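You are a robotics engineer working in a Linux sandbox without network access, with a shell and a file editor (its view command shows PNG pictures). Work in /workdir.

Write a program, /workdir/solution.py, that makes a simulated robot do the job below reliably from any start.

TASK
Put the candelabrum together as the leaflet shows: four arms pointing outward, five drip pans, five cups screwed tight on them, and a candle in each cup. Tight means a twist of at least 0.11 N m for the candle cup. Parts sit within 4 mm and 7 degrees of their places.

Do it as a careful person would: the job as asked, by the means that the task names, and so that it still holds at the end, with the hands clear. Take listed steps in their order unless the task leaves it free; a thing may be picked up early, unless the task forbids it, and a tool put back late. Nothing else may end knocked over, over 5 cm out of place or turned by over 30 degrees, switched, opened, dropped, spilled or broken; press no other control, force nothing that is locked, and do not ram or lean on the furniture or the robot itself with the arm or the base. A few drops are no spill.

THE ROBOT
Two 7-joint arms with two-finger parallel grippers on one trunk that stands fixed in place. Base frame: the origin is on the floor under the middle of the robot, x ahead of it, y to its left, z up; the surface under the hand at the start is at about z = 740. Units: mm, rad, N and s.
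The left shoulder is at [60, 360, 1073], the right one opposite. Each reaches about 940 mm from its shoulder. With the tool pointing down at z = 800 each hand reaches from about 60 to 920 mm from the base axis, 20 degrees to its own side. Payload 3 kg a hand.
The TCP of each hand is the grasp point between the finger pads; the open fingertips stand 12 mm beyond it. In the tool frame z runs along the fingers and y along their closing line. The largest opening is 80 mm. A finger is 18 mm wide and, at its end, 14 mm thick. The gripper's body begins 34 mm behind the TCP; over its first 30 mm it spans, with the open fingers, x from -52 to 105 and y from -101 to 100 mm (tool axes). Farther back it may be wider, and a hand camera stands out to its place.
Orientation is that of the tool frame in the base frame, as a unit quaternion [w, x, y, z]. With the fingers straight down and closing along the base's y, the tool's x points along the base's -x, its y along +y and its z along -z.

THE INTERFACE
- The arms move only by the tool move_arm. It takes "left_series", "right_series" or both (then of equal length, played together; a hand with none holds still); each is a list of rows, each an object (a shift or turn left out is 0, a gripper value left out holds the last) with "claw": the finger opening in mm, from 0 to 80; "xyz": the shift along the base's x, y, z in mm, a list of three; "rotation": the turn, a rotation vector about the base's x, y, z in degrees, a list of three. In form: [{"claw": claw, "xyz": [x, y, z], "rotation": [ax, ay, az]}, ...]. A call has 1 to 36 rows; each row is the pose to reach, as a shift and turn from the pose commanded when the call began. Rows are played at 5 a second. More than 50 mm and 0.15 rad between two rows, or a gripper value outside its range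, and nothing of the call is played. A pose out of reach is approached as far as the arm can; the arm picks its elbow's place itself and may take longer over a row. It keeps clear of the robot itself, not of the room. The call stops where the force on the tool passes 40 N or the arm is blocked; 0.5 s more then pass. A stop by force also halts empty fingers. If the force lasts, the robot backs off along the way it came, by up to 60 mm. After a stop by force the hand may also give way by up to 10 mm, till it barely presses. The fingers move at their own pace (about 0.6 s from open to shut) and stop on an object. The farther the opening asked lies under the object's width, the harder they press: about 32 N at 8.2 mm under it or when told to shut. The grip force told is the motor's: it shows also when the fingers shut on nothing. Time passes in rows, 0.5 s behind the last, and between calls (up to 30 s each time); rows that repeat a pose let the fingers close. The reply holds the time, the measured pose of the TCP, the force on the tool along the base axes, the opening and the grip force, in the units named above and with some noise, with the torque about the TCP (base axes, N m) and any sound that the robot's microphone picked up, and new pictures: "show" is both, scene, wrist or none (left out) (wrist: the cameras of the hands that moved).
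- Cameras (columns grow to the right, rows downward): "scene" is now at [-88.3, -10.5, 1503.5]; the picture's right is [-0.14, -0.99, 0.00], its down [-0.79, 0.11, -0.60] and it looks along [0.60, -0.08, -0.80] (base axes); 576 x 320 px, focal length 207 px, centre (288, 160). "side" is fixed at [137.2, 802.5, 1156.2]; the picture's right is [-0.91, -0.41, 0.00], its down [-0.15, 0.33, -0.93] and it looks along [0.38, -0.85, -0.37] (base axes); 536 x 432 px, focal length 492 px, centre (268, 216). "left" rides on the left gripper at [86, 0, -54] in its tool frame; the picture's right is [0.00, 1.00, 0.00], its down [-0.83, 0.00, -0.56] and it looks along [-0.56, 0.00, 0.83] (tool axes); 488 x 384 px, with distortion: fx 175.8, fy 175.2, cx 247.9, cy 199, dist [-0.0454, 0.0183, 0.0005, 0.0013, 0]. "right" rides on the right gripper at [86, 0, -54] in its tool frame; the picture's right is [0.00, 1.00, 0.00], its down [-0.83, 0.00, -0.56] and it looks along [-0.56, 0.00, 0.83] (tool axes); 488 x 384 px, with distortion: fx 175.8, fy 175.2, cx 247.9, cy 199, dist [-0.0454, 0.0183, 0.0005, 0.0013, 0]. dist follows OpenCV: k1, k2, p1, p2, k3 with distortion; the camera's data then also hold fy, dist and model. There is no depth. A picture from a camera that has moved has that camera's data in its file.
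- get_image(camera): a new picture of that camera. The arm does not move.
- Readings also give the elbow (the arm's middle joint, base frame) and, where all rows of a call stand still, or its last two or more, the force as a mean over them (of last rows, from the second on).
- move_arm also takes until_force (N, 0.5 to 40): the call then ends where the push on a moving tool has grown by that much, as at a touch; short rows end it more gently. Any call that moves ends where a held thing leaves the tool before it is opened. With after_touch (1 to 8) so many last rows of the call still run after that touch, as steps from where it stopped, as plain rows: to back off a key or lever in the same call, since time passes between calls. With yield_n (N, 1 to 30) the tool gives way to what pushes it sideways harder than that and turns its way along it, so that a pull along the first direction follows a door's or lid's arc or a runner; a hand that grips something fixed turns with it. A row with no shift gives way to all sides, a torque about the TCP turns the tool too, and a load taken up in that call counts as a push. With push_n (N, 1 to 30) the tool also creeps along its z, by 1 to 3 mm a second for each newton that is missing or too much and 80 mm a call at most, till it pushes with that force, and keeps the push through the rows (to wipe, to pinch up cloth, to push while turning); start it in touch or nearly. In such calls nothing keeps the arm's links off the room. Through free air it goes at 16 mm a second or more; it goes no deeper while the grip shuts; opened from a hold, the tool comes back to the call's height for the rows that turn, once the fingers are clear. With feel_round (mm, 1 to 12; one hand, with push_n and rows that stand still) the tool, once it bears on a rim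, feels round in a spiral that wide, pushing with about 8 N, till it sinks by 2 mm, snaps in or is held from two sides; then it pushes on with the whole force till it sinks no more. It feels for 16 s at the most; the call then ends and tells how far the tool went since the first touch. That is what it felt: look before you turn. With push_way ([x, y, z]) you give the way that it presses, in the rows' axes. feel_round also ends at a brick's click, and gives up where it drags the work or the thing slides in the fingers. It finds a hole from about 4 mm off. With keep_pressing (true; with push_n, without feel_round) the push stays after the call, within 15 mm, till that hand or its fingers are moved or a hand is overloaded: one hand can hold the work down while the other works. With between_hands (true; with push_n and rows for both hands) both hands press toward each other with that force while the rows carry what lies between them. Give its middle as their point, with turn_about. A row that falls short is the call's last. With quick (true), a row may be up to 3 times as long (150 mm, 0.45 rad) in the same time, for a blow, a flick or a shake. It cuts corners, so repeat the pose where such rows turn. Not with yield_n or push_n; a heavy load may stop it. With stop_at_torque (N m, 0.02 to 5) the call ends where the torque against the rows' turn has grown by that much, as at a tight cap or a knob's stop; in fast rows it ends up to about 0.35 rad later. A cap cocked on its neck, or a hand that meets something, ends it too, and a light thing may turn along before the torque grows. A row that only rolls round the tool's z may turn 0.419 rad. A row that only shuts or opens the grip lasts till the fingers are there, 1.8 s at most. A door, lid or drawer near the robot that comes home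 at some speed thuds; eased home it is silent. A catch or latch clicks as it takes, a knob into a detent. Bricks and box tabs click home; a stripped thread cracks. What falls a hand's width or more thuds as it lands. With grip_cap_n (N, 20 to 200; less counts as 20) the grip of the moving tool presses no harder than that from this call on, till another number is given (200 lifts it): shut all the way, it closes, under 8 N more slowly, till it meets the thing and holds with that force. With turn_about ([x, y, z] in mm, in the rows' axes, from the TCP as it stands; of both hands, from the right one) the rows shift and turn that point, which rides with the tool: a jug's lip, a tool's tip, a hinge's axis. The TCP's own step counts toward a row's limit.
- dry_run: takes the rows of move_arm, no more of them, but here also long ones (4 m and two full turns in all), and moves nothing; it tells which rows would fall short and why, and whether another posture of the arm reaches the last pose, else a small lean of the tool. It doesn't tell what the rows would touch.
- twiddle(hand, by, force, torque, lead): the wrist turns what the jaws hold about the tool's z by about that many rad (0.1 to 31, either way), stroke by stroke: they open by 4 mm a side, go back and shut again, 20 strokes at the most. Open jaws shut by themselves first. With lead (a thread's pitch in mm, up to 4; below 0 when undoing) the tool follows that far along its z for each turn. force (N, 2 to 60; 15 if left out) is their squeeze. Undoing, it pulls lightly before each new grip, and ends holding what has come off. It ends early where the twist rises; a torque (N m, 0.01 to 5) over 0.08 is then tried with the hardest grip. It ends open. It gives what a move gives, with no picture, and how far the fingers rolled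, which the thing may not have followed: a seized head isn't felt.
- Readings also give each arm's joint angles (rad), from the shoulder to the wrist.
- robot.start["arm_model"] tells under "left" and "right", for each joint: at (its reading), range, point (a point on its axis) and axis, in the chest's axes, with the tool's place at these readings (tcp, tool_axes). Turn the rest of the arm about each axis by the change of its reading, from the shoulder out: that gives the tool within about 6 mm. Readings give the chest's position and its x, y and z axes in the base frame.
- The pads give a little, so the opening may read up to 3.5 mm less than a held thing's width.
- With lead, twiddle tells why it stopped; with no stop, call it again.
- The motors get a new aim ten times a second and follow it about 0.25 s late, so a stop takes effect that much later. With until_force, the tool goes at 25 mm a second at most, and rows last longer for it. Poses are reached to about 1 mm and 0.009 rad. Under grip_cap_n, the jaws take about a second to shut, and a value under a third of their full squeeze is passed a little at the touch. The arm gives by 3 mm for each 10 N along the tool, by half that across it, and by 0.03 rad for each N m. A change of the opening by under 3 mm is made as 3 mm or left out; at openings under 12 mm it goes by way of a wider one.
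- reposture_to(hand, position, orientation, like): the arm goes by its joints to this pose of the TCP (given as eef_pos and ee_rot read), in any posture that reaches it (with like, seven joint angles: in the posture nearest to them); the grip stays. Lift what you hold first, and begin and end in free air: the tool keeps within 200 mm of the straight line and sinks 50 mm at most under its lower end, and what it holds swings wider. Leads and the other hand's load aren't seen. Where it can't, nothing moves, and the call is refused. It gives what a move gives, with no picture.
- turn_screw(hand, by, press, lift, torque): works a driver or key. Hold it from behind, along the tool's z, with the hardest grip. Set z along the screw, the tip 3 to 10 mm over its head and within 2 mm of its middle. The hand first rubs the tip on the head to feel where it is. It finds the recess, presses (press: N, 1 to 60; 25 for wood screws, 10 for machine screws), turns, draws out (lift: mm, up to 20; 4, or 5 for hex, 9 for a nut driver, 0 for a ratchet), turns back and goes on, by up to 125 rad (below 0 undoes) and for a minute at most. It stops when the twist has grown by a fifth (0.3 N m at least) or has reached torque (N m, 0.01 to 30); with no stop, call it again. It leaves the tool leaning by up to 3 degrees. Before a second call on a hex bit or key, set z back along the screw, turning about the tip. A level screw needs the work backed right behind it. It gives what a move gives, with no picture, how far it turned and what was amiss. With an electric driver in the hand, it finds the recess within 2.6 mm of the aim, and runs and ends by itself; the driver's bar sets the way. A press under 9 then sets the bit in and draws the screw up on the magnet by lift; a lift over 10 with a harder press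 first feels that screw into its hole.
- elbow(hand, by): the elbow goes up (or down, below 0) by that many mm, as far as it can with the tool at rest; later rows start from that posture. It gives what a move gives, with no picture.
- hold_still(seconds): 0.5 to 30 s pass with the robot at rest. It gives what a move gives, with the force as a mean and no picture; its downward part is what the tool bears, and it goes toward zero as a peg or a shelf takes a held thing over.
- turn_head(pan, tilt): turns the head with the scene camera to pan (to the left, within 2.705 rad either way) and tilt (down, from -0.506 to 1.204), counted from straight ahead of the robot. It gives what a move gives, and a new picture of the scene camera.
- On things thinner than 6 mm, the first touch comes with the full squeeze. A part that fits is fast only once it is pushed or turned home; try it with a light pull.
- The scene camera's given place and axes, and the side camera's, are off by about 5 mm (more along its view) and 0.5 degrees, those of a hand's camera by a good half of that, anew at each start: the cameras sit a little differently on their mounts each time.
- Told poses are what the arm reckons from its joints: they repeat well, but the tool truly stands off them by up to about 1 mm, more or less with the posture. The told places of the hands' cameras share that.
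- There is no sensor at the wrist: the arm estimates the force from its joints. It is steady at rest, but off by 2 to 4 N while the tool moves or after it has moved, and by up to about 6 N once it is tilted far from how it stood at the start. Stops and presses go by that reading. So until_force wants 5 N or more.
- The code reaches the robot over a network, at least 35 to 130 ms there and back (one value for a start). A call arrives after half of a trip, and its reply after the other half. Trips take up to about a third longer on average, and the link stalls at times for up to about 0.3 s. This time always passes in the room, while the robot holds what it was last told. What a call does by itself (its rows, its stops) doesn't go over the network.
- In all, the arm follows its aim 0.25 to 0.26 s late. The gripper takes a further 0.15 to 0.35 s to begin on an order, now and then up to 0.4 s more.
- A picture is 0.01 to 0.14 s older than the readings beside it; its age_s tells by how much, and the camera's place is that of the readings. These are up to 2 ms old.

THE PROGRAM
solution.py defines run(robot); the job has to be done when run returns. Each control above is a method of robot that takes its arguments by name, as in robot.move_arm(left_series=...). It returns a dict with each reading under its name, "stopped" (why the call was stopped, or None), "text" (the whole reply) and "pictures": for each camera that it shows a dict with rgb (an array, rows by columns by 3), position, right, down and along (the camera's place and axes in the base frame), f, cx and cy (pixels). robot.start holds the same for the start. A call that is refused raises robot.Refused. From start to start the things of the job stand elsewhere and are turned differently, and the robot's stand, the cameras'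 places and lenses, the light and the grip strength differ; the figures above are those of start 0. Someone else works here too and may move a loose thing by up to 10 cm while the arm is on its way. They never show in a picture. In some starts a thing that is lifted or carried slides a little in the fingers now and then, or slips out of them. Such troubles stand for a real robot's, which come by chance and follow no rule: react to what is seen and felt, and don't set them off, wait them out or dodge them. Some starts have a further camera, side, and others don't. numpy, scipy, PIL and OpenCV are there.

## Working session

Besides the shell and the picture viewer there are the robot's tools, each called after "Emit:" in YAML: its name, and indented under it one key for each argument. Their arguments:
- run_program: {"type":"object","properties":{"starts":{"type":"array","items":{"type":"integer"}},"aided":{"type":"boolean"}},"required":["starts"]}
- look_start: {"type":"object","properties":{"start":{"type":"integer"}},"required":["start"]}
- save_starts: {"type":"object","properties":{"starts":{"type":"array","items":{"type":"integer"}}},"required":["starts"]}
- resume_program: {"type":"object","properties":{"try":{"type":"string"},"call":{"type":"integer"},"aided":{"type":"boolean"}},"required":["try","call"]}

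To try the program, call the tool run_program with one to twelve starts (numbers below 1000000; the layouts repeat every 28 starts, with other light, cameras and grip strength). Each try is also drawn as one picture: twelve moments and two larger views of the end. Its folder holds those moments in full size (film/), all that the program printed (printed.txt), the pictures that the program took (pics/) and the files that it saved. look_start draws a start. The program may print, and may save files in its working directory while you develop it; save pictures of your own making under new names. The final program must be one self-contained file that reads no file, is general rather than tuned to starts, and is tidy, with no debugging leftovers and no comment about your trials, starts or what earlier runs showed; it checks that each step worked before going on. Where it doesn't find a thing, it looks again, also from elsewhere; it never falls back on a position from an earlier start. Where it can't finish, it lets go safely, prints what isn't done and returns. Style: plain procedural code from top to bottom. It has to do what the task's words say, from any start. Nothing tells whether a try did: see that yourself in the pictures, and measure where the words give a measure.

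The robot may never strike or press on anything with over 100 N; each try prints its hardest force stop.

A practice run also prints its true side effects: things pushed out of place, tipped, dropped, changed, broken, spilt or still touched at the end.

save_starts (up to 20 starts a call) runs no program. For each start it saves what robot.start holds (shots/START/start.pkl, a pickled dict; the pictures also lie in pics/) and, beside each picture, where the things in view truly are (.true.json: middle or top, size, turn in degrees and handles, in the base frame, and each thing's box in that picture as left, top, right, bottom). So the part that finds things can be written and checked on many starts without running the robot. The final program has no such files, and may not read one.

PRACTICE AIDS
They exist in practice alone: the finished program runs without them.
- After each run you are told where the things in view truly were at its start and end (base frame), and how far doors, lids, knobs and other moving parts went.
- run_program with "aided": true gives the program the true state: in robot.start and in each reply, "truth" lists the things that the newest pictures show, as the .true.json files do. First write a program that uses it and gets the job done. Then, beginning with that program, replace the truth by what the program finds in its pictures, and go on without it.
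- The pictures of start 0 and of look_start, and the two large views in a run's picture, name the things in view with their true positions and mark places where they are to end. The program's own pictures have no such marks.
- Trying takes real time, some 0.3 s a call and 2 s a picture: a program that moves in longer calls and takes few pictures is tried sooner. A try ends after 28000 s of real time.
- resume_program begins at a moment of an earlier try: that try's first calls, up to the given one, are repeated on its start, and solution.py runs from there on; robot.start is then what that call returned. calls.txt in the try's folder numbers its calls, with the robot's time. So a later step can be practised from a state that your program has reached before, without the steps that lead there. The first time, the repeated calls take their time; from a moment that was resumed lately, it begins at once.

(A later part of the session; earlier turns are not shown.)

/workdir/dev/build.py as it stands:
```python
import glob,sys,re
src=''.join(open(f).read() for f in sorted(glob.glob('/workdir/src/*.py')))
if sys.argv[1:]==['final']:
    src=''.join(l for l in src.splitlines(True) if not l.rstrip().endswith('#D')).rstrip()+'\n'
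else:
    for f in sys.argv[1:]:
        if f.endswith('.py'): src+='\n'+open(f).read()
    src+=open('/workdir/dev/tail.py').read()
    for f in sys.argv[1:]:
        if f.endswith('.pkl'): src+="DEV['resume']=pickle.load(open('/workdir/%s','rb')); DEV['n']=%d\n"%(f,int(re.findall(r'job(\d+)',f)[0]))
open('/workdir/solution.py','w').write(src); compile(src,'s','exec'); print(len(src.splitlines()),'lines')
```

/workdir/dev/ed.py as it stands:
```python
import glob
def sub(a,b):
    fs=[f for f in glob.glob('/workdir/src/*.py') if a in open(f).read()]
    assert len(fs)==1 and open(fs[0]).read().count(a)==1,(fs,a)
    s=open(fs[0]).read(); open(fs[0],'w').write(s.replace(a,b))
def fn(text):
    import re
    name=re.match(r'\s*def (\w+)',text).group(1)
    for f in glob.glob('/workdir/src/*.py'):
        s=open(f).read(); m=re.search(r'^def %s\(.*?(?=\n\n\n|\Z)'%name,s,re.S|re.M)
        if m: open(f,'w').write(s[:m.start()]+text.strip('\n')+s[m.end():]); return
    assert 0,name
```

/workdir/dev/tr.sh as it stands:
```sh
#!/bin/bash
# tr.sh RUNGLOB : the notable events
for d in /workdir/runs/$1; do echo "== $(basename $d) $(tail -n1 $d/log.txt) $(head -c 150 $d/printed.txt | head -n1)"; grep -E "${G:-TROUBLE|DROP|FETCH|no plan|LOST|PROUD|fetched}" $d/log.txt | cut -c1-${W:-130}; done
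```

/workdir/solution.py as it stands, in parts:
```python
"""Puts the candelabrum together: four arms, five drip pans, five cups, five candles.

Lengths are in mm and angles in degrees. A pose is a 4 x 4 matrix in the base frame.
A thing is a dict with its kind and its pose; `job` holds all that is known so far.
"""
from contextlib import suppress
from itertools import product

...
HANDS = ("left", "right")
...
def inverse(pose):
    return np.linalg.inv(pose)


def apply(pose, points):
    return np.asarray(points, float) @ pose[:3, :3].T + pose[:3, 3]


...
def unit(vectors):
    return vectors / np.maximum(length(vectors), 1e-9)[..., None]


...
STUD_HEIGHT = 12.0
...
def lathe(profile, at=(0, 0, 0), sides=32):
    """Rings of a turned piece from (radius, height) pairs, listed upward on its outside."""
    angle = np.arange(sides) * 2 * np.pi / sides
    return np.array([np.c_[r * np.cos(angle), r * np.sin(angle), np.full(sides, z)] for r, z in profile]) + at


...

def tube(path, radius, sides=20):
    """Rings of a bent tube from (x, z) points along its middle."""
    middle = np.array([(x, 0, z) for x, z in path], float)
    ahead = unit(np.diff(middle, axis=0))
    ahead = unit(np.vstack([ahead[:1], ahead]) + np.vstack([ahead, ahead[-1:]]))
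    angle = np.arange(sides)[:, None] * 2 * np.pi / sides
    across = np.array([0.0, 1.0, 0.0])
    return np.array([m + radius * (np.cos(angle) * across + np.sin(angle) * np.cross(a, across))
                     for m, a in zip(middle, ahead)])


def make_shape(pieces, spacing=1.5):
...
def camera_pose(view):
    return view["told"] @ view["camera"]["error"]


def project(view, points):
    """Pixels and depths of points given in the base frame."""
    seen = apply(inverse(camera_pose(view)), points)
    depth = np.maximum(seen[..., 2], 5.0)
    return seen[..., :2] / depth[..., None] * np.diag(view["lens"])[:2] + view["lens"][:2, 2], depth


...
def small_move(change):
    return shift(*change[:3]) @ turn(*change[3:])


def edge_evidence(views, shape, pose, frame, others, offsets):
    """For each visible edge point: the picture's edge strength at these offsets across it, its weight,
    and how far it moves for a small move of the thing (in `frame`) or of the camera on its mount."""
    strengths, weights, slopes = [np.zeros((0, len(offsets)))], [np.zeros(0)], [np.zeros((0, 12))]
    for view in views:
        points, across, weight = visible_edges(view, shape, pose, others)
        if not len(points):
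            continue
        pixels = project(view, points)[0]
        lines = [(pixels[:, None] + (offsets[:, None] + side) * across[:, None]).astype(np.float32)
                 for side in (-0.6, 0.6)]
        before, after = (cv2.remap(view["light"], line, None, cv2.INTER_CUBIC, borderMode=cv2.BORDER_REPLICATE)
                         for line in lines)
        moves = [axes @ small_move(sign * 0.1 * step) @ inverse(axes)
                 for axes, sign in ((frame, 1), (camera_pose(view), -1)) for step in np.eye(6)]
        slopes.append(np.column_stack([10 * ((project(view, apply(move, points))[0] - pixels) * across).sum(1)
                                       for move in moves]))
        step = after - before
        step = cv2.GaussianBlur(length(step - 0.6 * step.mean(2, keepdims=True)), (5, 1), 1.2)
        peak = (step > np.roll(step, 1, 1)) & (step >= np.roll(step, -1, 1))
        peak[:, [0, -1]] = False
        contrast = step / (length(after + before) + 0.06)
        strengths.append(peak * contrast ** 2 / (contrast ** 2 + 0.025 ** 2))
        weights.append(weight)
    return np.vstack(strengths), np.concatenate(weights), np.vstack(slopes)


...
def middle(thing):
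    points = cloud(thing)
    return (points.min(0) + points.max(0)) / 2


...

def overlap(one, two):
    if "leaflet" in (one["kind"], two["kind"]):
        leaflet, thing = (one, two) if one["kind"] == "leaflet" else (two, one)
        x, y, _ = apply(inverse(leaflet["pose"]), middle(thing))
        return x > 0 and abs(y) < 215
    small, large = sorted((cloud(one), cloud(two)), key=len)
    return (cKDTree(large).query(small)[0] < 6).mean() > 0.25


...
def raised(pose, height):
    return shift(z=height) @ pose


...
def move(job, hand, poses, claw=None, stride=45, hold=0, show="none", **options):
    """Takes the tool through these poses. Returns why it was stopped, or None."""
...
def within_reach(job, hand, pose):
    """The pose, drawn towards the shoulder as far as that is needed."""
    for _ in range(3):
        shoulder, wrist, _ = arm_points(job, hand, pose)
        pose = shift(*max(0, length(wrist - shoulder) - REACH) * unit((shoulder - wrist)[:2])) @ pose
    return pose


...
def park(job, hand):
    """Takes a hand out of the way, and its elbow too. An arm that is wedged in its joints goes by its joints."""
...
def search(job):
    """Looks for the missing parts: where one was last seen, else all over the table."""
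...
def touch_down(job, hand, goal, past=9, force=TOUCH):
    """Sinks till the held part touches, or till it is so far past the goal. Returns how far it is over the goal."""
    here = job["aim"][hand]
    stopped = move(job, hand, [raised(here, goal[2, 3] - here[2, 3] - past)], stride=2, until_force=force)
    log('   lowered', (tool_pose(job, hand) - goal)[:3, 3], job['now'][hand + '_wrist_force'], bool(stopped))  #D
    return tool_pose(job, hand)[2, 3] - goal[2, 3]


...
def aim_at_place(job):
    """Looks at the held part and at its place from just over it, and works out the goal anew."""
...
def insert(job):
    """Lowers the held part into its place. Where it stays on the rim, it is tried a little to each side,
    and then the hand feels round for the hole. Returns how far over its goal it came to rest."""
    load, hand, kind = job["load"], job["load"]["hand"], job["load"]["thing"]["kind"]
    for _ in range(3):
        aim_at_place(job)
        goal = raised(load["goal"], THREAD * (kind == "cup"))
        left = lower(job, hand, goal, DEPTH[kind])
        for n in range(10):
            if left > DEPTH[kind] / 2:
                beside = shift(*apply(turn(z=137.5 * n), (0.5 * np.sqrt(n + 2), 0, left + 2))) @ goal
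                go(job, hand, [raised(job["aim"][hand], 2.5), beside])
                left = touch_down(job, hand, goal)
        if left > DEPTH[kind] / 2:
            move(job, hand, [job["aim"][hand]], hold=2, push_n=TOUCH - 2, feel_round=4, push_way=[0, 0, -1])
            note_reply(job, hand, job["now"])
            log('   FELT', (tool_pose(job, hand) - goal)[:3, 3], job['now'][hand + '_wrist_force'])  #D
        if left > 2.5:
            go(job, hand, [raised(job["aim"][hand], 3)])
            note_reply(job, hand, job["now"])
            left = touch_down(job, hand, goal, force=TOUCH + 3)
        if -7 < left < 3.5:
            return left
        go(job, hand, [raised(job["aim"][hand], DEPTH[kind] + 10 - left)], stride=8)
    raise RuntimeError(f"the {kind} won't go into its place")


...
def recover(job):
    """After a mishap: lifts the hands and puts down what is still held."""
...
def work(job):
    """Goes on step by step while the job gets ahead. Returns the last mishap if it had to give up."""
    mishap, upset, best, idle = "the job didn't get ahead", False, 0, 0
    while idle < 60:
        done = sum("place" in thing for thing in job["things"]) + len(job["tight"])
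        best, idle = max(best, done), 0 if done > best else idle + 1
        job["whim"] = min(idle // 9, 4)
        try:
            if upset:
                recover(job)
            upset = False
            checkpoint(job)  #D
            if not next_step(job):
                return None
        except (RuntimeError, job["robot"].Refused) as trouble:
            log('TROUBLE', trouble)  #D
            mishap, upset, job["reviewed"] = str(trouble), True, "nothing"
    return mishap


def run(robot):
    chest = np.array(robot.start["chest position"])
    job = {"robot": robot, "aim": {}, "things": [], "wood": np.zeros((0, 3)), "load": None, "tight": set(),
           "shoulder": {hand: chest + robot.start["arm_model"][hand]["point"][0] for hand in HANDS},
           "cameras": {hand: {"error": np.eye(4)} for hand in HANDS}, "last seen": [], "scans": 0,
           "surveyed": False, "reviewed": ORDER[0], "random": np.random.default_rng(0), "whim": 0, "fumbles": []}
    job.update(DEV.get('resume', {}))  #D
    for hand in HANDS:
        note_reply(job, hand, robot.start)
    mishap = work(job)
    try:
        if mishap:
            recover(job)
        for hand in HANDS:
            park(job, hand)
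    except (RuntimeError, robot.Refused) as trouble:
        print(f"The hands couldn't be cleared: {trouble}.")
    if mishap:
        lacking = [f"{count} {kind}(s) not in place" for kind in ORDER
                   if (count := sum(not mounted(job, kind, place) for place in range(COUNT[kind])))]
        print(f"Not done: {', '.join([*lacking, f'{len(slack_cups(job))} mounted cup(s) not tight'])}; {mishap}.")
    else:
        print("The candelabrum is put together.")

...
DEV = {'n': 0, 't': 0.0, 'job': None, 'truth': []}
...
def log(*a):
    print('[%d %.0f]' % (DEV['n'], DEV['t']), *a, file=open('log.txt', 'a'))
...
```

View /workdir/view/a.png

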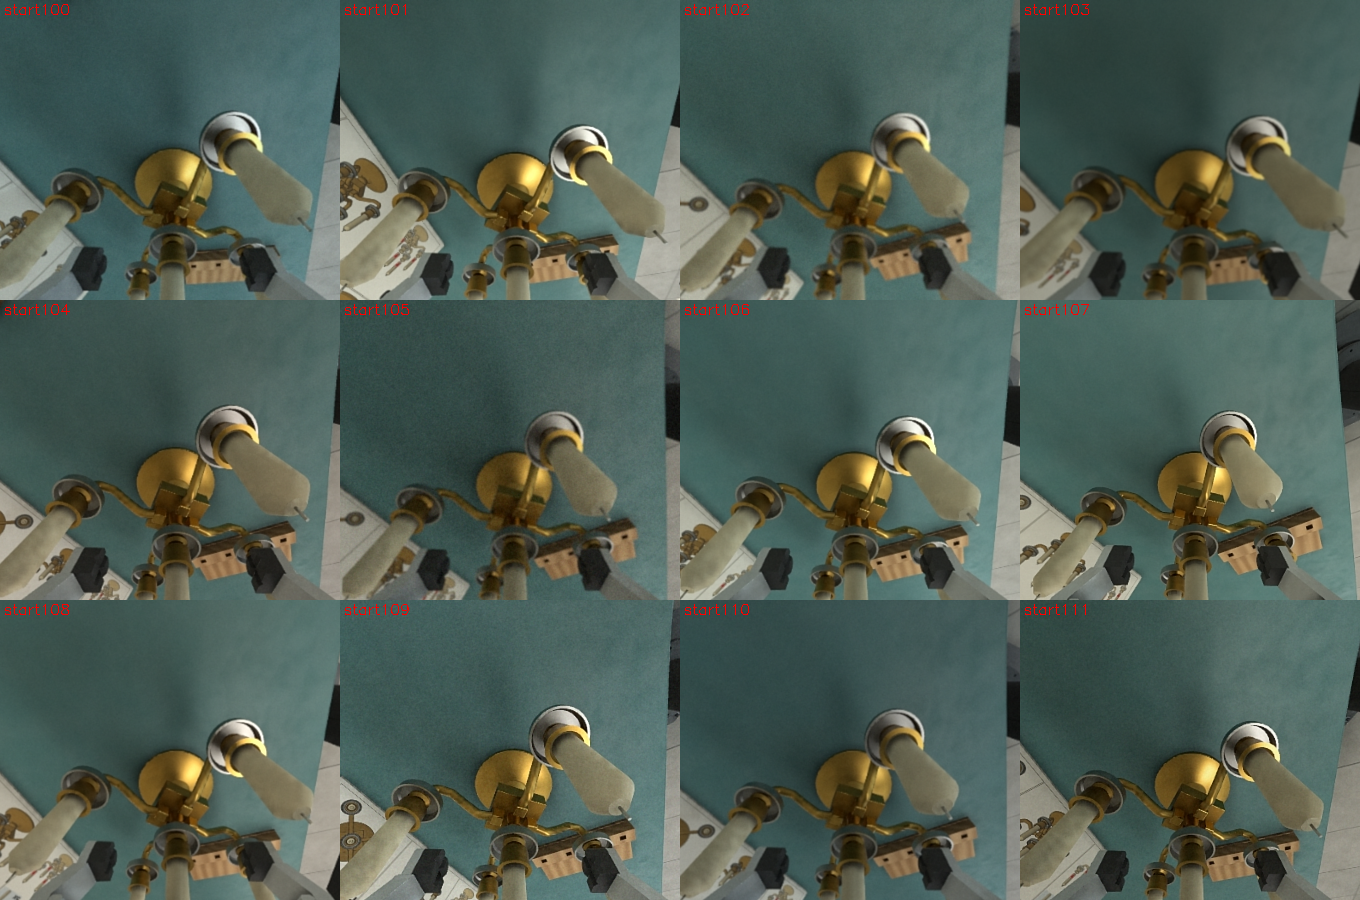

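```bash
cd /workdir && cp -r src dev/src_022 && cd dev && python3 - <<'E'
from ed import *
sub('''    for _ in range(3):
        aim_at_place(job)''','''    for spacing in (0.5, 0.8, 1.1):
        aim_at_place(job)''')
sub('(0.5 * np.sqrt(n + 2), 0, left + 2)','(spacing * np.sqrt(n + 2), 0, left + 2)')
sub('''    stopped = move(job, hand, [raised(here, goal[2, 3] - here[2, 3] - past)], stride=2, until_force=force)''','''    move(job, hand, [raised(here, goal[2, 3] - here[2, 3] - past)], stride=2, until_force=force)''')
sub("job['now'][hand + '_wrist_force'], bool(stopped))","job['now'][hand + '_wrist_force'], bool(job['now']['stopped']))")
E
cat > lint.py <<'E'
import ast,re
src=open('/workdir/solution.py').read(); t=ast.parse(src)
loads={n.id for n in ast.walk(t) if isinstance(n,ast.Name) and isinstance(n.ctx,ast.Load)}
for n in t.body:
    names=[n.name] if isinstance(n,ast.FunctionDef) else [a.asname or a.name for a in n.names] if isinstance(n,(ast.Import,ast.ImportFrom)) else [x.id for x in n.targets] if isinstance(n,ast.Assign) else []
    for x in names:
        if x not in loads and x!='run': print('unused global',x)
    if isinstance(n,ast.FunctionDef):
        L={m.id for m in ast.walk(n) if isinstance(m,ast.Name) and isinstance(m.ctx,ast.Load)}
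        S={m.id for m in ast.walk(n) if isinstance(m,ast.Name) and isinstance(m.ctx,ast.Store)}|{a.arg for a in n.args.args}
        for x in S-L-{'_'}: print('unused local',n.name,x)
        G={m.name for m in t.body if isinstance(m,ast.FunctionDef)}
        for x in S&G: print('shadows',n.name,x)
        if not ast.get_docstring(n) and n.end_lineno-n.lineno>4: print('no doc',n.name)
for i,l in enumerate(src.split('\n')):
    if len(l)>120 or re.search(r'\blog\(\'|DEV|pickle|open\(',l): print(i+1,l[:60])
print(len([n for n in t.body if isinstance(n,ast.FunctionDef)]),'functions',len(src),'chars',len(src.split('\n')),'lines')
E
cd .. && python3 dev/build.py final && python3 dev/lint.py
```

```text
1691 lines
shadows tube middle
shadows collar_and_stud seat
shadows edge_evidence move
no doc overlap
unused local lifting_goals width
unused local lifting_goals job
no doc run
145 functions 84010 chars 1692 lines
```

```bash
cd /workdir/dev && python3 - <<'E'
from ed import *
fn('''
def tube(path, radius, sides=20):
    """Rings of a bent tube from (x, z) points along its middle."""
    spine = np.array([(x, 0, z) for x, z in path], float)
    ahead = unit(np.diff(spine, axis=0))
    ahead = unit(np.vstack([ahead[:1], ahead]) + np.vstack([ahead, ahead[-1:]]))
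    angle = np.arange(sides)[:, None] * 2 * np.pi / sides
    across = np.array([0.0, 1.0, 0.0])
    return np.array([point + radius * (np.cos(angle) * across + np.sin(angle) * np.cross(way, across))
                     for point, way in zip(spine, ahead)])
''')
fn('''
def collar_and_stud(at):
    return lathe([(0, -9), (5.5, -9), (11, -4), (11, 0), (3, 0), (3, 11), (2, STUD_HEIGHT), (0, STUD_HEIGHT)], at)
''')
sub('''        moves = [axes @ small_move(sign * 0.1 * step) @ inverse(axes)
                 for axes, sign in ((frame, 1), (camera_pose(view), -1)) for step in np.eye(6)]
        slopes.append(np.column_stack([10 * ((project(view, apply(move, points))[0] - pixels) * across).sum(1)
                                       for move in moves]))''','''        nudges = [axes @ small_move(sign * 0.1 * step) @ inverse(axes)
                  for axes, sign in ((frame, 1), (camera_pose(view), -1)) for step in np.eye(6)]
        slopes.append(np.column_stack([10 * ((project(view, apply(nudge, points))[0] - pixels) * across).sum(1)
                                       for nudge in nudges]))''')
sub('''def overlap(one, two):
''','''def overlap(one, two):
    """Whether two things would take up the same room; all that is on or behind the leaflet counts as the leaflet."""
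''')
sub('''five cups, five candles.

Lengths''','''five cups, five candles.

The hand cameras find the parts by their colours and measure them by fitting their shapes to the edges in the pictures.
Each part is looked at before it is taken, in the fingers, and in its place, and is set in by touch. After each kind of
part, and after any mishap, the whole candelabrum is looked over, and the work goes on from what is seen.

Lengths''')
sub('''            log('TROUBLE', trouble)  #D
''','''            log('TROUBLE', trouble)  #D
            print(f"A step has to be done again: {trouble}.")
''')
sub('''except (RuntimeError, job["robot"].Refused) as trouble:
            log''','''except (RuntimeError, ValueError, job["robot"].Refused) as trouble:
            log''')
sub('''def run(robot):
''','''def clear_hands(job):
    """Puts down what is still held and takes both hands away. Returns whether that worked."""
    for _ in range(3):
        with suppress(RuntimeError, job["robot"].Refused):
            recover(job)
            for hand in HANDS:
                park(job, hand)
            return True
    return False


def run(robot):
    """Does the job, and tells what is left of it."""
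''')
sub('''    try:
        if mishap:
            recover(job)
        for hand in HANDS:
            park(job, hand)
    except (RuntimeError, robot.Refused) as trouble:
        print(f"The hands couldn't be cleared: {trouble}.")
''','''    if not clear_hands(job):
        print("The hands couldn't be cleared.")
''')
E
cd .. && python3 dev/build.py final && python3 dev/lint.py; tail -n 52 solution.py; sed -i 's/head -c 150 $d\/printed.txt | head -n1/tail -n1 $d\/printed.txt | cut -c1-150/' dev/tr.sh; python3 dev/build.py
```

```text
1704 lines
unused local lifting_goals job
unused local lifting_goals width
146 functions 84799 chars 1705 lines
    if job["load"]:
        set_down(job)


def work(job):
    """Goes on step by step while the job gets ahead. Returns the last mishap if it had to give up."""
    mishap, upset, best, idle = "the job didn't get ahead", False, 0, 0
    while idle < 60:
        done = sum("place" in thing for thing in job["things"]) + len(job["tight"])
        best, idle = max(best, done), 0 if done > best else idle + 1
        job["whim"] = min(idle // 9, 4)
        try:
            if upset:
                recover(job)
            upset = False
            if not next_step(job):
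                return None
        except (RuntimeError, ValueError, job["robot"].Refused) as trouble:
            print(f"A step has to be done again: {trouble}.")
            mishap, upset, job["reviewed"] = str(trouble), True, "nothing"
    return mishap


def clear_hands(job):
    """Puts down what is still held and takes both hands away. Returns whether that worked."""
    for _ in range(3):
        with suppress(RuntimeError, job["robot"].Refused):
            recover(job)
            for hand in HANDS:
                park(job, hand)
            return True
    return False


def run(robot):
    """Does the job, and tells what is left of it."""
    chest = np.array(robot.start["chest position"])
    job = {"robot": robot, "aim": {}, "things": [], "wood": np.zeros((0, 3)), "load": None, "tight": set(),
           "shoulder": {hand: chest + robot.start["arm_model"][hand]["point"][0] for hand in HANDS},
           "cameras": {hand: {"error": np.eye(4)} for hand in HANDS}, "last seen": [], "scans": 0,
           "surveyed": False, "reviewed": ORDER[0], "random": np.random.default_rng(0), "whim": 0, "fumbles": []}
    for hand in HANDS:
        note_reply(job, hand, robot.start)
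    mishap = work(job)
    if not clear_hands(job):
        print("The hands couldn't be cleared.")
    if mishap:
        lacking = [f"{count} {kind}(s) not in place" for kind in ORDER
                   if (count := sum(not mounted(job, kind, place) for place in range(COUNT[kind])))]
        print(f"Not done: {', '.join([*lacking, f'{len(slack_cups(job))} mounted cup(s) not tight'])}; {mishap}.")
    else:
        print("The candelabrum is put together.")
1780 lines
```

Emit:
run_program:
  starts: [112,113,114,115,116,117,118,119,120,121,122,123]

```text
start 112: the program ran to its end; ended at 1668 s after 528 calls; force stops 0; side effects: none; picture: runs/023_start112/film.png
truly, at the start (base frame, mm): candelabrum arm middle [551.0, 19.0, 761.0], turned 164.0 degrees; candelabrum arm middle [646.0, -182.0, 761.0], turned -19.0 degrees; candelabrum arm middle [349.0, 202.0, 766.0], turned -86.0 degrees; candelabrum arm middle [366.0, -260.0, 761.0], turned -87.0 degrees; drip pan middle [670.0, 209.0, 746.0], turned 144.0 degrees; short candle middle [330.0, -471.0, 790.0], turned -89.0 degrees; drip pan middle [394.0, 363.0, 746.0], turned -18.0 degrees; short candle middle [383.0, -469.0, 790.0], turned -89.0 degrees; drip pan middle [381.0, -150.0, 746.0], turned 98.0 degrees; short candle middle [436.0, -468.0, 790.0], turned -89.0 degrees; drip pan middle [513.0, 296.0, 746.0], turned 72.0 degrees; short candle middle [489.0, -467.0, 790.0], turned -89.0 degrees; drip pan middle [641.0, 97.0, 746.0], turned 6.0 degrees; short candle middle [542.0, -466.0, 790.0], turned -89.0 degrees; candle cup middle [296.0, -116.0, 756.0], turned -146.0 degrees; candle cup middle [615.0, -356.0, 756.0], turned 118.0 degrees
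truly, at the end (base frame, mm): candelabrum arm middle [447.0, -52.0, 824.0], turned 135.0 degrees; candelabrum arm middle [542.0, -148.0, 824.0], turned -45.0 degrees; candelabrum arm middle [447.0, -147.0, 824.0], turned -135.0 degrees; candelabrum arm middle [543.0, -53.0, 824.0], turned 45.0 degrees; drip pan middle [496.0, -100.0, 868.0], turned 29.0 degrees; short candle middle [495.0, -100.0, 924.0], turned -5.0 degrees; drip pan middle [418.0, -22.0, 840.0], turned -83.0 degrees; short candle middle [416.0, -179.0, 896.0], turned -23.0 degrees; drip pan middle [418.0, -177.0, 840.0], turned 125.0 degrees; short candle middle [574.0, -22.0, 896.0], turned -5.0 degrees; drip pan middle [572.0, -23.0, 840.0], turned 37.0 degrees; short candle middle [573.0, -178.0, 896.0], turned -15.0 degrees; drip pan middle [572.0, -177.0, 840.0], turned -179.0 degrees; short candle middle [417.0, -21.0, 896.0], turned -13.0 degrees; candle cup middle [495.0, -100.0, 880.0], turned -61.0 degrees; candle cup middle [417.0, -178.0, 853.0], turned 142.0 degrees
A step has to be done again: the arm won't go into its place.
The candelabrum is put together.

start 113: the program ran to its end; ended at 1479 s after 456 calls; force stops 0; side effects: none; picture: runs/023_start113/film.png
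truly, at the start (base frame, mm): candelabrum arm middle [420.0, -278.0, 761.0], turned -44.0 degrees; candelabrum arm middle [570.0, -315.0, 761.0], turned 18.0 degrees; candelabrum arm middle [436.0, 140.0, 761.0], turned 21.0 degrees; candelabrum arm middle [764.0, -107.0, 761.0], turned 141.0 degrees; drip pan middle [471.0, -98.0, 746.0], turned 170.0 degrees; short candle middle [479.0, -502.0, 790.0], turned -86.0 degrees; drip pan middle [510.0, 260.0, 746.0], turned 61.0 degrees; short candle middle [531.0, -498.0, 790.0], turned -86.0 degrees; drip pan middle [698.0, 192.0, 746.0], turned -106.0 degrees; short candle middle [584.0, -495.0, 790.0], turned -86.0 degrees; drip pan middle [791.0, 92.0, 746.0], turned 88.0 degrees; short candle middle [637.0, -491.0, 790.0], turned -86.0 degrees; drip pan middle [690.0, 302.0, 746.0], turned -136.0 degrees; short candle middle [690.0, -487.0, 790.0], turned -86.0 degrees; candle cup middle [607.0, -630.0, 756.0], turned 55.0 degrees; candle cup middle [488.0, -165.0, 756.0], turned 34.0 degrees
truly, at the end (base frame, mm): candelabrum arm middle [643.0, -103.0, 824.0], turned 45.0 degrees; candelabrum arm middle [548.0, -103.0, 824.0], turned 135.0 degrees; candelabrum arm middle [547.0, -198.0, 824.0], turned -135.0 degrees; candelabrum arm middle [642.0, -198.0, 824.0], turned -45.0 degrees; drip pan middle [672.0, -227.0, 840.0], turned -15.0 degrees; short candle middle [595.0, -150.0, 924.0], turned -41.0 degrees; drip pan middle [672.0, -74.0, 840.0], turned -35.0 degrees; short candle middle [516.0, -228.0, 896.0], turned -41.0 degrees; drip pan middle [595.0, -151.0, 868.0], turned 152.0 degrees; short candle middle [673.0, -229.0, 896.0], turned -11.0 degrees; drip pan middle [517.0, -228.0, 840.0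], turned 53.0 degrees; short candle middle [516.0, -71.0, 896.0], turned 8.0 degrees; drip pan middle [518.0, -73.0, 840.0], turned -120.0 degrees; short candle middle [674.0, -72.0, 896.0], turned -2.0 degrees; candle cup middle [595.0, -150.0, 880.0], turned 80.0 degrees; candle cup middle [673.0, -73.0, 853.0], turned -146.0 degrees
The candelabrum is put together.

start 114: the program ran to its end; ended at 2308 s after 700 calls; force stops 0; side effects: none; picture: runs/023_start114/film.png
truly, at the start (base frame, mm): candelabrum arm middle [540.0, -110.0, 761.0], turned -96.0 degrees; candelabrum arm middle [580.0, 154.0, 769.0], turned 68.0 degrees; candelabrum arm middle [516.0, 194.0, 766.0], turned -80.0 degrees; candelabrum arm middle [791.0, 219.0, 761.0], turned 12.0 degrees; drip pan middle [445.0, 214.0, 746.0], turned -3.0 degrees; short candle middle [561.0, -497.0, 790.0], turned -84.0 degrees; drip pan middle [534.0, 354.0, 746.0], turned -79.0 degrees; short candle middle [613.0, -492.0, 790.0], turned -84.0 degrees; drip pan middle [868.0, 299.0, 746.0], turned 137.0 degrees; short candle middle [666.0, -487.0, 790.0], turned -84.0 degrees; drip pan middle [779.0, 96.0, 746.0], turned 21.0 degrees; short candle middle [719.0, -482.0, 790.0], turned -84.0 degrees; drip pan middle [473.0, -20.0, 746.0], turned -140.0 degrees; short candle middle [772.0, -477.0, 790.0], turned -84.0 degrees; candle cup middle [570.0, -247.0, 756.0], turned -20.0 degrees; candle cup middle [660.0, -280.0, 756.0], turned 31.0 degrees
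truly, at the end (base frame, mm): candelabrum arm middle [692.0, -148.0, 824.0], turned -45.0 degrees; candelabrum arm middle [598.0, -53.0, 824.0], turned 135.0 degrees; candelabrum arm middle [597.0, -148.0, 824.0], turned -135.0 degrees; candelabrum arm middle [693.0, -53.0, 824.0], turned 45.0 degrees; drip pan middle [645.0, -100.0, 868.0], turned -137.0 degrees; short candle middle [645.0, -100.0, 924.0], turned -39.0 degrees; drip pan middle [568.0, -23.0, 840.0], turned -106.0 degrees; short candle middle [724.0, -22.0, 896.0], turned -20.0 degrees; drip pan middle [722.0, -23.0, 840.0], turned 144.0 degrees; short candle middle [566.0, -178.0, 896.0], turned 1.0 degrees; drip pan middle [568.0, -177.0, 840.0], turned -14.0 degrees; short candle middle [567.0, -21.0, 896.0], turned 11.0 degrees; drip pan middle [722.0, -178.0, 840.0], turned 70.0 degrees; short candle middle [723.0, -179.0, 896.0], turned -9.0 degrees; candle cup middle [645.0, -100.0, 880.0], turned -94.0 degrees; candle cup middle [723.0, -23.0, 853.0], turned 92.0 degrees
A step has to be done again: the part isn't in the fingers.
A step has to be done again: the part isn't in the fingers.
A step has to be done again: the cup's stud can't be reached with this grip.
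A step has to be done again: the part isn't in the fingers.
A step has to be done again: the part isn't in the fingers.
The candelabrum is put together.

start 115: the program ran to its end; ended at 1558 s after 492 calls; force stops 0; side effects: none; picture: runs/023_start115/film.png
truly, at the start (base frame, mm): candelabrum arm middle [544.0, 322.0, 761.0], turned 139.0 degrees; candelabrum arm middle [430.0, -283.0, 761.0], turned -123.0 degrees; candelabrum arm middle [464.0, 262.0, 761.0], turned 90.0 degrees; candelabrum arm middle [355.0, -88.0, 761.0], turned 106.0 degrees; drip pan middle [608.0, 228.0, 746.0], turned -17.0 degrees; short candle middle [343.0, -475.0, 790.0], turned -86.0 degrees; drip pan middle [595.0, 89.0, 746.0], turned 9.0 degrees; short candle middle [396.0, -472.0, 790.0], turned -86.0 degrees; drip pan middle [445.0, 9.0, 746.0], turned 154.0 degrees; short candle middle [449.0, -468.0, 790.0], turned -86.0 degrees; drip pan middle [635.0, 18.0, 746.0], turned -87.0 degrees; short candle middle [502.0, -465.0, 790.0], turned -86.0 degrees; drip pan middle [619.0, -209.0, 746.0], turned 8.0 degrees; short candle middle [555.0, -461.0, 790.0], turned -86.0 degrees; candle cup middle [579.0, -281.0, 756.0], turned 117.0 degrees; candle cup middle [664.0, -273.0, 756.0], turned -171.0 degrees
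truly, at the end (base frame, mm): candelabrum arm middle [448.0, -52.0, 824.0], turned 135.0 degrees; candelabrum arm middle [542.0, -148.0, 824.0], turned -45.0 degrees; candelabrum arm middle [543.0, -53.0, 824.0], turned 45.0 degrees; candelabrum arm middle [447.0, -148.0, 824.0], turned -135.0 degrees; drip pan middle [573.0, -23.0, 840.0], turned -93.0 degrees; short candle middle [495.0, -101.0, 924.0], turned -2.0 degrees; drip pan middle [495.0, -100.0, 868.0], turned -46.0 degrees; short candle middle [416.0, -179.0, 896.0], turned -2.0 degrees; drip pan middle [418.0, -177.0, 840.0], turned 129.0 degrees; short candle middle [417.0, -22.0, 896.0], turned 8.0 degrees; drip pan middle [572.0, -178.0, 840.0], turned -153.0 degrees; short candle middle [573.0, -22.0, 896.0], turned -2.0 degrees; drip pan middle [418.0, -22.0, 840.0], turned 102.0 degrees; short candle middle [574.0, -179.0, 896.0], turned -12.0 degrees; candle cup middle [495.0, -100.0, 880.0], turned 103.0 degrees; candle cup middle [573.0, -23.0, 853.0], turned -126.0 degrees
The candelabrum is put together.

start 116: the program ran to its end; ended at 1771 s after 544 calls; force stops 0; side effects: none; picture: runs/023_start116/film.png
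truly, at the start (base frame, mm): candelabrum arm middle [496.0, -312.0, 761.0], turned -101.0 degrees; candelabrum arm middle [435.0, -74.0, 761.0], turned -103.0 degrees; candelabrum arm middle [567.0, 300.0, 761.0], turned -3.0 degrees; candelabrum arm middle [353.0, 16.0, 761.0], turned -80.0 degrees; drip pan middle [423.0, 227.0, 746.0], turned -130.0 degrees; short candle middle [362.0, -552.0, 790.0], turned -80.0 degrees; drip pan middle [680.0, 273.0, 746.0], turned -175.0 degrees; short candle middle [414.0, -543.0, 790.0], turned -80.0 degrees; drip pan middle [541.0, 227.0, 746.0], turned -22.0 degrees; short candle middle [466.0, -533.0, 790.0], turned -80.0 degrees; drip pan middle [698.0, 106.0, 746.0], turned -142.0 degrees; short candle middle [518.0, -524.0, 790.0], turned -80.0 degrees; drip pan middle [608.0, 90.0, 746.0], turned -88.0 degrees; short candle middle [570.0, -514.0, 790.0], turned -80.0 degrees; candle cup middle [607.0, -51.0, 756.0], turned -126.0 degrees; candle cup middle [599.0, -276.0, 756.0], turned -37.0 degrees
truly, at the end (base frame, mm): candelabrum arm middle [497.0, -198.0, 824.0], turned -135.0 degrees; candelabrum arm middle [593.0, -103.0, 824.0], turned 45.0 degrees; candelabrum arm middle [498.0, -102.0, 824.0], turned 135.0 degrees; candelabrum arm middle [592.0, -198.0, 824.0], turned -45.0 degrees; drip pan middle [622.0, -72.0, 840.0], turned 155.0 degrees; short candle middle [545.0, -150.0, 924.0], turned 25.0 degrees; drip pan middle [468.0, -72.0, 840.0], turned -161.0 degrees; short candle middle [466.0, -228.0, 896.0], turned -15.0 degrees; drip pan middle [546.0, -150.0, 868.0], turned -139.0 degrees; short candle middle [624.0, -228.0, 896.0], turned -44.0 degrees; drip pan middle [467.0, -228.0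, 840.0], turned 162.0 degrees; short candle middle [467.0, -71.0, 896.0], turned -25.0 degrees; drip pan middle [622.0, -227.0, 840.0], turned 106.0 degrees; short candle middle [623.0, -72.0, 896.0], turned -35.0 degrees; candle cup middle [545.0, -150.0, 880.0], turned -39.0 degrees; candle cup middle [467.0, -228.0, 853.0], turned -38.0 degrees
A step has to be done again: the cup isn't where it was.
A step has to be done again: the cup's stud can't be reached with this grip.
The candelabrum is put together.

start 117: the program ran to its end; ended at 1540 s after 455 calls; force stops 0; side effects: none; picture: runs/023_start117/film.png
truly, at the start (base frame, mm): candelabrum arm middle [787.0, 83.0, 761.0], turned 71.0 degrees; candelabrum arm middle [731.0, 20.0, 761.0], turned -90.0 degrees; candelabrum arm middle [560.0, 323.0, 761.0], turned -172.0 degrees; candelabrum arm middle [442.0, -29.0, 761.0], turned -29.0 degrees; drip pan middle [568.0, 191.0, 746.0], turned -68.0 degrees; short candle middle [403.0, -551.0, 790.0], turned -87.0 degrees; drip pan middle [675.0, 22.0, 746.0], turned -6.0 degrees; short candle middle [456.0, -548.0, 790.0], turned -87.0 degrees; drip pan middle [477.0, -140.0, 746.0], turned 83.0 degrees; short candle middle [509.0, -545.0, 790.0], turned -87.0 degrees; drip pan middle [442.0, 289.0, 746.0], turned 139.0 degrees; short candle middle [562.0, -542.0, 790.0], turned -87.0 degrees; drip pan middle [693.0, 156.0, 746.0], turned -121.0 degrees; short candle middle [615.0, -539.0, 790.0], turned -87.0 degrees; candle cup middle [590.0, -405.0, 756.0], turned 30.0 degrees; candle cup middle [428.0, -434.0, 756.0], turned -56.0 degrees
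truly, at the end (base frame, mm): candelabrum arm middle [643.0, -103.0, 824.0], turned 45.0 degrees; candelabrum arm middle [547.0, -198.0, 824.0], turned -135.0 degrees; candelabrum arm middle [547.0, -102.0, 824.0], turned 135.0 degrees; candelabrum arm middle [642.0, -198.0, 824.0], turned -45.0 degrees; drip pan middle [673.0, -73.0, 840.0], turned -164.0 degrees; short candle middle [594.0, -150.0, 924.0], turned -41.0 degrees; drip pan middle [672.0, -228.0, 840.0], turned -135.0 degrees; short candle middle [517.0, -228.0, 896.0], turned -41.0 degrees; drip pan middle [518.0, -227.0, 840.0], turned 69.0 degrees; short candle middle [517.0, -72.0, 896.0], turned 7.0 degrees; drip pan middle [518.0, -73.0, 840.0], turned 174.0 degrees; short candle middle [673.0, -229.0, 896.0], turned -12.0 degrees; drip pan middle [595.0, -150.0, 868.0], turned 84.0 degrees; short candle middle [673.0, -72.0, 896.0], turned -3.0 degrees; candle cup middle [595.0, -150.0, 880.0], turned 76.0 degrees; candle cup middle [517.0, -72.0, 853.0], turned -1.0 degrees
A step has to be done again: the pan isn't where it was.
The candelabrum is put together.

start 118: the program ran to its end; ended at 1753 s after 559 calls; force stops 0; side effects: none; picture: runs/023_start118/film.png
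truly, at the start (base frame, mm): candelabrum arm middle [733.0, 7.0, 761.0], turned 2.0 degrees; candelabrum arm middle [471.0, -144.0, 761.0], turned 116.0 degrees; candelabrum arm middle [510.0, 310.0, 761.0], turned 29.0 degrees; candelabrum arm middle [436.0, 74.0, 761.0], turned -168.0 degrees; drip pan middle [402.0, 292.0, 746.0], turned 141.0 degrees; short candle middle [448.0, -464.0, 790.0], turned -64.0 degrees; drip pan middle [407.0, 0.0, 746.0], turned 166.0 degrees; short candle middle [496.0, -441.0, 790.0], turned -64.0 degrees; drip pan middle [686.0, 385.0, 746.0], turned 26.0 degrees; short candle middle [544.0, -418.0, 790.0], turned -64.0 degrees; drip pan middle [825.0, 252.0, 746.0], turned -180.0 degrees; short candle middle [592.0, -395.0, 790.0], turned -64.0 degrees; drip pan middle [754.0, -174.0, 746.0], turned -19.0 degrees; short candle middle [640.0, -372.0, 790.0], turned -64.0 degrees; candle cup middle [682.0, -199.0, 756.0], turned -20.0 degrees; candle cup middle [472.0, -8.0, 756.0], turned 38.0 degrees
truly, at the end (base frame, mm): candelabrum arm middle [548.0, -2.0, 824.0], turned 135.0 degrees; candelabrum arm middle [643.0, -98.0, 824.0], turned -45.0 degrees; candelabrum arm middle [643.0, -3.0, 824.0], turned 45.0 degrees; candelabrum arm middle [547.0, -98.0, 824.0], turned -135.0 degrees; drip pan middle [518.0, 27.0, 840.0], turned 117.0 degrees; short candle middle [595.0, -50.0, 924.0], turned -20.0 degrees; drip pan middle [672.0, -128.0, 840.0], turned 21.0 degrees; short candle middle [674.0, 28.0, 896.0], turned 1.0 degrees; drip pan middle [596.0, -51.0, 868.0], turned -30.0 degrees; short candle middle [673.0, -129.0, 896.0], turned -50.0 degrees; drip pan middle [673.0, 27.0, 840.0], turned -154.0 degrees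; short candle middle [517.0, 28.0, 896.0], turned -29.0 degrees; drip pan middle [517.0, -127.0, 840.0], turned -114.0 degrees; short candle middle [516.0, -129.0, 896.0], turned -39.0 degrees; candle cup middle [595.0, -50.0, 880.0], turned -173.0 degrees; candle cup middle [673.0, 27.0, 853.0], turned 102.0 degrees
A step has to be done again: the arm won't go into its place.
A step has to be done again: the arm doesn't sit in its place.
A step has to be done again: the part isn't in the fingers.
The candelabrum is put together.

start 119: the program ran to its end; ended at 1489 s after 479 calls; force stops 0; side effects: none; picture: runs/023_start119/film.png
truly, at the start (base frame, mm): candelabrum arm middle [445.0, 106.0, 761.0], turned -97.0 degrees; candelabrum arm middle [783.0, -183.0, 761.0], turned 0.0 degrees; candelabrum arm middle [551.0, -354.0, 761.0], turned 171.0 degrees; candelabrum arm middle [724.0, -18.0, 761.0], turned 119.0 degrees; drip pan middle [597.0, 132.0, 746.0], turned -89.0 degrees; short candle middle [618.0, -640.0, 790.0], turned -58.0 degrees; drip pan middle [569.0, 294.0, 746.0], turned 85.0 degrees; short candle middle [663.0, -612.0, 790.0], turned -58.0 degrees; drip pan middle [738.0, 116.0, 746.0], turned 8.0 degrees; short candle middle [708.0, -584.0, 790.0], turned -58.0 degrees; drip pan middle [818.0, -57.0, 746.0], turned 103.0 degrees; short candle middle [753.0, -555.0, 790.0], turned -58.0 degrees; drip pan middle [841.0, 175.0, 746.0], turned 8.0 degrees; short candle middle [797.0, -527.0, 790.0], turned -58.0 degrees; candle cup middle [460.0, -551.0, 756.0], turned -115.0 degrees; candle cup middle [724.0, -352.0, 756.0], turned -4.0 degrees
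truly, at the end (base frame, mm): candelabrum arm middle [692.0, -248.0, 824.0], turned -45.0 degrees; candelabrum arm middle [597.0, -248.0, 824.0], turned -135.0 degrees; candelabrum arm middle [693.0, -153.0, 824.0], turned 45.0 degrees; candelabrum arm middle [598.0, -152.0, 824.0], turned 135.0 degrees; drip pan middle [723.0, -123.0, 840.0], turned -144.0 degrees; short candle middle [645.0, -200.0, 924.0], turned -13.0 degrees; drip pan middle [568.0, -122.0, 840.0], turned -42.0 degrees; short candle middle [567.0, -278.0, 896.0], turned -52.0 degrees; drip pan middle [722.0, -277.0, 840.0], turned 124.0 degrees; short candle middle [723.0, -279.0, 896.0], turned -23.0 degrees; drip pan middle [568.0, -277.0, 840.0], turned -53.0 degrees; short candle middle [567.0, -122.0, 896.0], turned -4.0 degrees; drip pan middle [645.0, -200.0, 868.0], turned -47.0 degrees; short candle middle [723.0, -122.0, 896.0], turned 8.0 degrees; candle cup middle [645.0, -200.0, 880.0], turned -70.0 degrees; candle cup middle [723.0, -278.0, 853.0], turned 11.0 degrees
The candelabrum is put together.

start 120: the program ran to its end; ended at 1656 s after 525 calls; force stops 0; side effects: none; picture: runs/023_start120/film.png
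truly, at the start (base frame, mm): candelabrum arm middle [548.0, -318.0, 761.0], turned -112.0 degrees; candelabrum arm middle [446.0, -159.0, 761.0], turned 86.0 degrees; candelabrum arm middle [743.0, -8.0, 761.0], turned 86.0 degrees; candelabrum arm middle [791.0, 136.0, 761.0], turned 179.0 degrees; drip pan middle [433.0, -59.0, 746.0], turned 84.0 degrees; short candle middle [534.0, -442.0, 790.0], turned -104.0 degrees; drip pan middle [421.0, 256.0, 746.0], turned -169.0 degrees; short candle middle [586.0, -455.0, 790.0], turned -104.0 degrees; drip pan middle [585.0, 199.0, 746.0], turned -139.0 degrees; short candle middle [637.0, -468.0, 790.0], turned -104.0 degrees; drip pan middle [539.0, 306.0, 746.0], turned -91.0 degrees; short candle middle [688.0, -482.0, 790.0], turned -104.0 degrees; drip pan middle [747.0, -117.0, 746.0], turned 155.0 degrees; short candle middle [740.0, -495.0, 790.0], turned -104.0 degrees; candle cup middle [488.0, -281.0, 756.0], turned 90.0 degrees; candle cup middle [653.0, -314.0, 756.0], turned 123.0 degrees
truly, at the end (base frame, mm): candelabrum arm middle [547.0, -198.0, 824.0], turned -135.0 degrees; candelabrum arm middle [547.0, -102.0, 824.0], turned 135.0 degrees; candelabrum arm middle [642.0, -198.0, 824.0], turned -45.0 degrees; candelabrum arm middle [642.0, -103.0, 824.0], turned 45.0 degrees; drip pan middle [672.0, -227.0, 840.0], turned -41.0 degrees; short candle middle [516.0, -72.0, 896.0], turned -29.0 degrees; drip pan middle [673.0, -73.0, 840.0], turned 53.0 degrees; short candle middle [673.0, -229.0, 896.0], turned -50.0 degrees; drip pan middle [596.0, -149.0, 868.0], turned 106.0 degrees; short candle middle [517.0, -228.0, 896.0], turned -39.0 degrees; drip pan middle [518.0, -73.0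, 840.0], turned -138.0 degrees; short candle middle [673.0, -72.0, 896.0], turned -39.0 degrees; drip pan middle [518.0, -227.0, 840.0], turned -178.0 degrees; short candle middle [595.0, -150.0, 924.0], turned -59.0 degrees; candle cup middle [595.0, -150.0, 880.0], turned 71.0 degrees; candle cup middle [673.0, -72.0, 853.0], turned 126.0 degrees
A step has to be done again: the part isn't in the fingers.
The candelabrum is put together.

start 121: the program ran to its end; ended at 1527 s after 481 calls; force stops 0; side effects: none; picture: runs/023_start121/film.png
truly, at the start (base frame, mm): candelabrum arm middle [630.0, -238.0, 761.0], turned 28.0 degrees; candelabrum arm middle [604.0, 121.0, 769.0], turned 90.0 degrees; candelabrum arm middle [681.0, 15.0, 761.0], turned -173.0 degrees; candelabrum arm middle [639.0, 329.0, 761.0], turned 171.0 degrees; drip pan middle [486.0, 106.0, 746.0], turned -91.0 degrees; short candle middle [641.0, -497.0, 790.0], turned -90.0 degrees; drip pan middle [492.0, 279.0, 746.0], turned 81.0 degrees; short candle middle [694.0, -498.0, 790.0], turned -90.0 degrees; drip pan middle [829.0, 320.0, 746.0], turned 3.0 degrees; short candle middle [747.0, -498.0, 790.0], turned -90.0 degrees; drip pan middle [685.0, 227.0, 746.0], turned 172.0 degrees; short candle middle [800.0, -499.0, 790.0], turned -90.0 degrees; drip pan middle [568.0, 2.0, 746.0], turned -16.0 degrees; short candle middle [853.0, -499.0, 790.0], turned -90.0 degrees; candle cup middle [615.0, -410.0, 756.0], turned 47.0 degrees; candle cup middle [736.0, -317.0, 756.0], turned 145.0 degrees
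truly, at the end (base frame, mm): candelabrum arm middle [647.0, -148.0, 824.0], turned -135.0 degrees; candelabrum arm middle [742.0, -148.0, 824.0], turned -45.0 degrees; candelabrum arm middle [648.0, -53.0, 824.0], turned 135.0 degrees; candelabrum arm middle [743.0, -53.0, 824.0], turned 45.0 degrees; drip pan middle [772.0, -179.0, 840.0], turned -136.0 degrees; short candle middle [617.0, -178.0, 896.0], turned -26.0 degrees; drip pan middle [696.0, -101.0, 868.0], turned -34.0 degrees; short candle middle [617.0, -21.0, 896.0], turned -15.0 degrees; drip pan middle [618.0, -23.0, 840.0], turned 78.0 degrees; short candle middle [773.0, -179.0, 896.0], turned -36.0 degrees; drip pan middle [617.0, -177.0, 840.0], turned 77.0 degrees; short candle middle [773.0, -22.0, 896.0], turned -84.0 degrees; drip pan middle [772.0, -23.0, 840.0], turned 31.0 degrees; short candle middle [695.0, -101.0, 924.0], turned 14.0 degrees; candle cup middle [695.0, -100.0, 880.0], turned 31.0 degrees; candle cup middle [772.0, -178.0, 853.0], turned -136.0 degrees
A step has to be done again: the arm doesn't sit in its place.
The candelabrum is put together.

start 122: the program ran to its end; ended at 1998 s after 654 calls; force stops 0; side effects: none; picture: runs/023_start122/film.png
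truly, at the start (base frame, mm): candelabrum arm middle [463.0, -41.0, 761.0], turned 166.0 degrees; candelabrum arm middle [449.0, 101.0, 766.0], turned -8.0 degrees; candelabrum arm middle [531.0, -297.0, 761.0], turned 39.0 degrees; candelabrum arm middle [708.0, 15.0, 761.0], turned 80.0 degrees; drip pan middle [426.0, 283.0, 746.0], turned -60.0 degrees; short candle middle [432.0, -508.0, 790.0], turned -76.0 degrees; drip pan middle [542.0, 375.0, 746.0], turned -9.0 degrees; short candle middle [483.0, -495.0, 790.0], turned -76.0 degrees; drip pan middle [725.0, 134.0, 746.0], turned -11.0 degrees; short candle middle [535.0, -482.0, 790.0], turned -76.0 degrees; drip pan middle [634.0, 276.0, 746.0], turned 151.0 degrees; short candle middle [586.0, -470.0, 790.0], turned -76.0 degrees; drip pan middle [536.0, 269.0, 746.0], turned 42.0 degrees; short candle middle [638.0, -457.0, 790.0], turned -76.0 degrees; candle cup middle [410.0, 22.0, 756.0], turned 128.0 degrees; candle cup middle [765.0, -471.0, 756.0], turned -136.0 degrees
truly, at the end (base frame, mm): candelabrum arm middle [642.0, -53.0, 824.0], turned 45.0 degrees; candelabrum arm middle [547.0, -148.0, 824.0], turned -135.0 degrees; candelabrum arm middle [642.0, -148.0, 824.0], turned -45.0 degrees; candelabrum arm middle [547.0, -52.0, 824.0], turned 135.0 degrees; drip pan middle [672.0, -23.0, 840.0], turned -174.0 degrees; short candle middle [595.0, -100.0, 924.0], turned -31.0 degrees; drip pan middle [518.0, -23.0, 840.0], turned -64.0 degrees; short candle middle [517.0, -178.0, 896.0], turned -31.0 degrees; drip pan middle [672.0, -177.0, 840.0], turned -52.0 degrees; short candle middle [517.0, -21.0, 896.0], turned 31.0 degrees; drip pan middle [595.0, -100.0, 868.0], turned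 15.0 degrees; short candle middle [673.0, -179.0, 896.0], turned -41.0 degrees; drip pan middle [518.0, -178.0, 840.0], turned -65.0 degrees; short candle middle [673.0, -22.0, 896.0], turned -30.0 degrees; candle cup middle [595.0, -100.0, 880.0], turned -169.0 degrees; candle cup middle [517.0, -22.0, 853.0], turned -62.0 degrees
A step has to be done again: the arm won't go into its place.
A step has to be done again: the part isn't in the fingers.
A step has to be done again: the pan isn't where it was.
A step has to be done again: stopped in row 3 (left hand): the held thing left the tool; the commanded pose is now the measured one.
A step has to be done again: the part isn't in the fingers.
A step has to be done again: the part isn't in the fingers.
A step has to be done again: the part isn't in the fingers.
The candelabrum is put together.

start 123: the program ran to its end; ended at 1594 s after 487 calls; force stops 0; side effects: none; picture: runs/023_start123/film.png
truly, at the start (base frame, mm): candelabrum arm middle [532.0, 67.0, 761.0], turned -168.0 degrees; candelabrum arm middle [419.0, 257.0, 761.0], turned 160.0 degrees; candelabrum arm middle [433.0, 54.0, 761.0], turned -101.0 degrees; candelabrum arm middle [749.0, -8.0, 761.0], turned 44.0 degrees; drip pan middle [536.0, 293.0, 746.0], turned -124.0 degrees; short candle middle [516.0, -411.0, 790.0], turned -93.0 degrees; drip pan middle [687.0, 237.0, 746.0], turned -25.0 degrees; short candle middle [568.0, -414.0, 790.0], turned -93.0 degrees; drip pan middle [440.0, 410.0, 746.0], turned -52.0 degrees; short candle middle [621.0, -417.0, 790.0], turned -93.0 degrees; drip pan middle [718.0, 121.0, 746.0], turned 121.0 degrees; short candle middle [674.0, -420.0, 790.0], turned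 -93.0 degrees; drip pan middle [845.0, 243.0, 746.0], turned 130.0 degrees; short candle middle [727.0, -423.0, 790.0], turned -93.0 degrees; candle cup middle [554.0, -318.0, 756.0], turned 28.0 degrees; candle cup middle [432.0, -261.0, 756.0], turned 170.0 degrees
truly, at the end (base frame, mm): candelabrum arm middle [642.0, -98.0, 824.0], turned -45.0 degrees; candelabrum arm middle [643.0, -3.0, 824.0], turned 45.0 degrees; candelabrum arm middle [547.0, -98.0, 824.0], turned -135.0 degrees; candelabrum arm middle [548.0, -3.0, 824.0], turned 135.0 degrees; drip pan middle [518.0, 27.0, 840.0], turned -90.0 degrees; short candle middle [517.0, -129.0, 896.0], turned -29.0 degrees; drip pan middle [518.0, -127.0, 840.0], turned -98.0 degrees; short candle middle [674.0, 28.0, 896.0], turned -8.0 degrees; drip pan middle [595.0, -51.0, 868.0], turned -87.0 degrees; short candle middle [673.0, -129.0, 896.0], turned -38.0 degrees; drip pan middle [672.0, -127.0, 840.0], turned -104.0 degrees; short candle middle [517.0, 28.0, 896.0], turned 1.0 degrees; drip pan middle [672.0, 27.0, 840.0], turned 76.0 degrees; short candle middle [595.0, -50.0, 924.0], turned -69.0 degrees; candle cup middle [595.0, -50.0, 880.0], turned -163.0 degrees; candle cup middle [517.0, 28.0, 853.0], turned -116.0 degrees
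A step has to be done again: the pan isn't where it was.
The candelabrum is put together.
```

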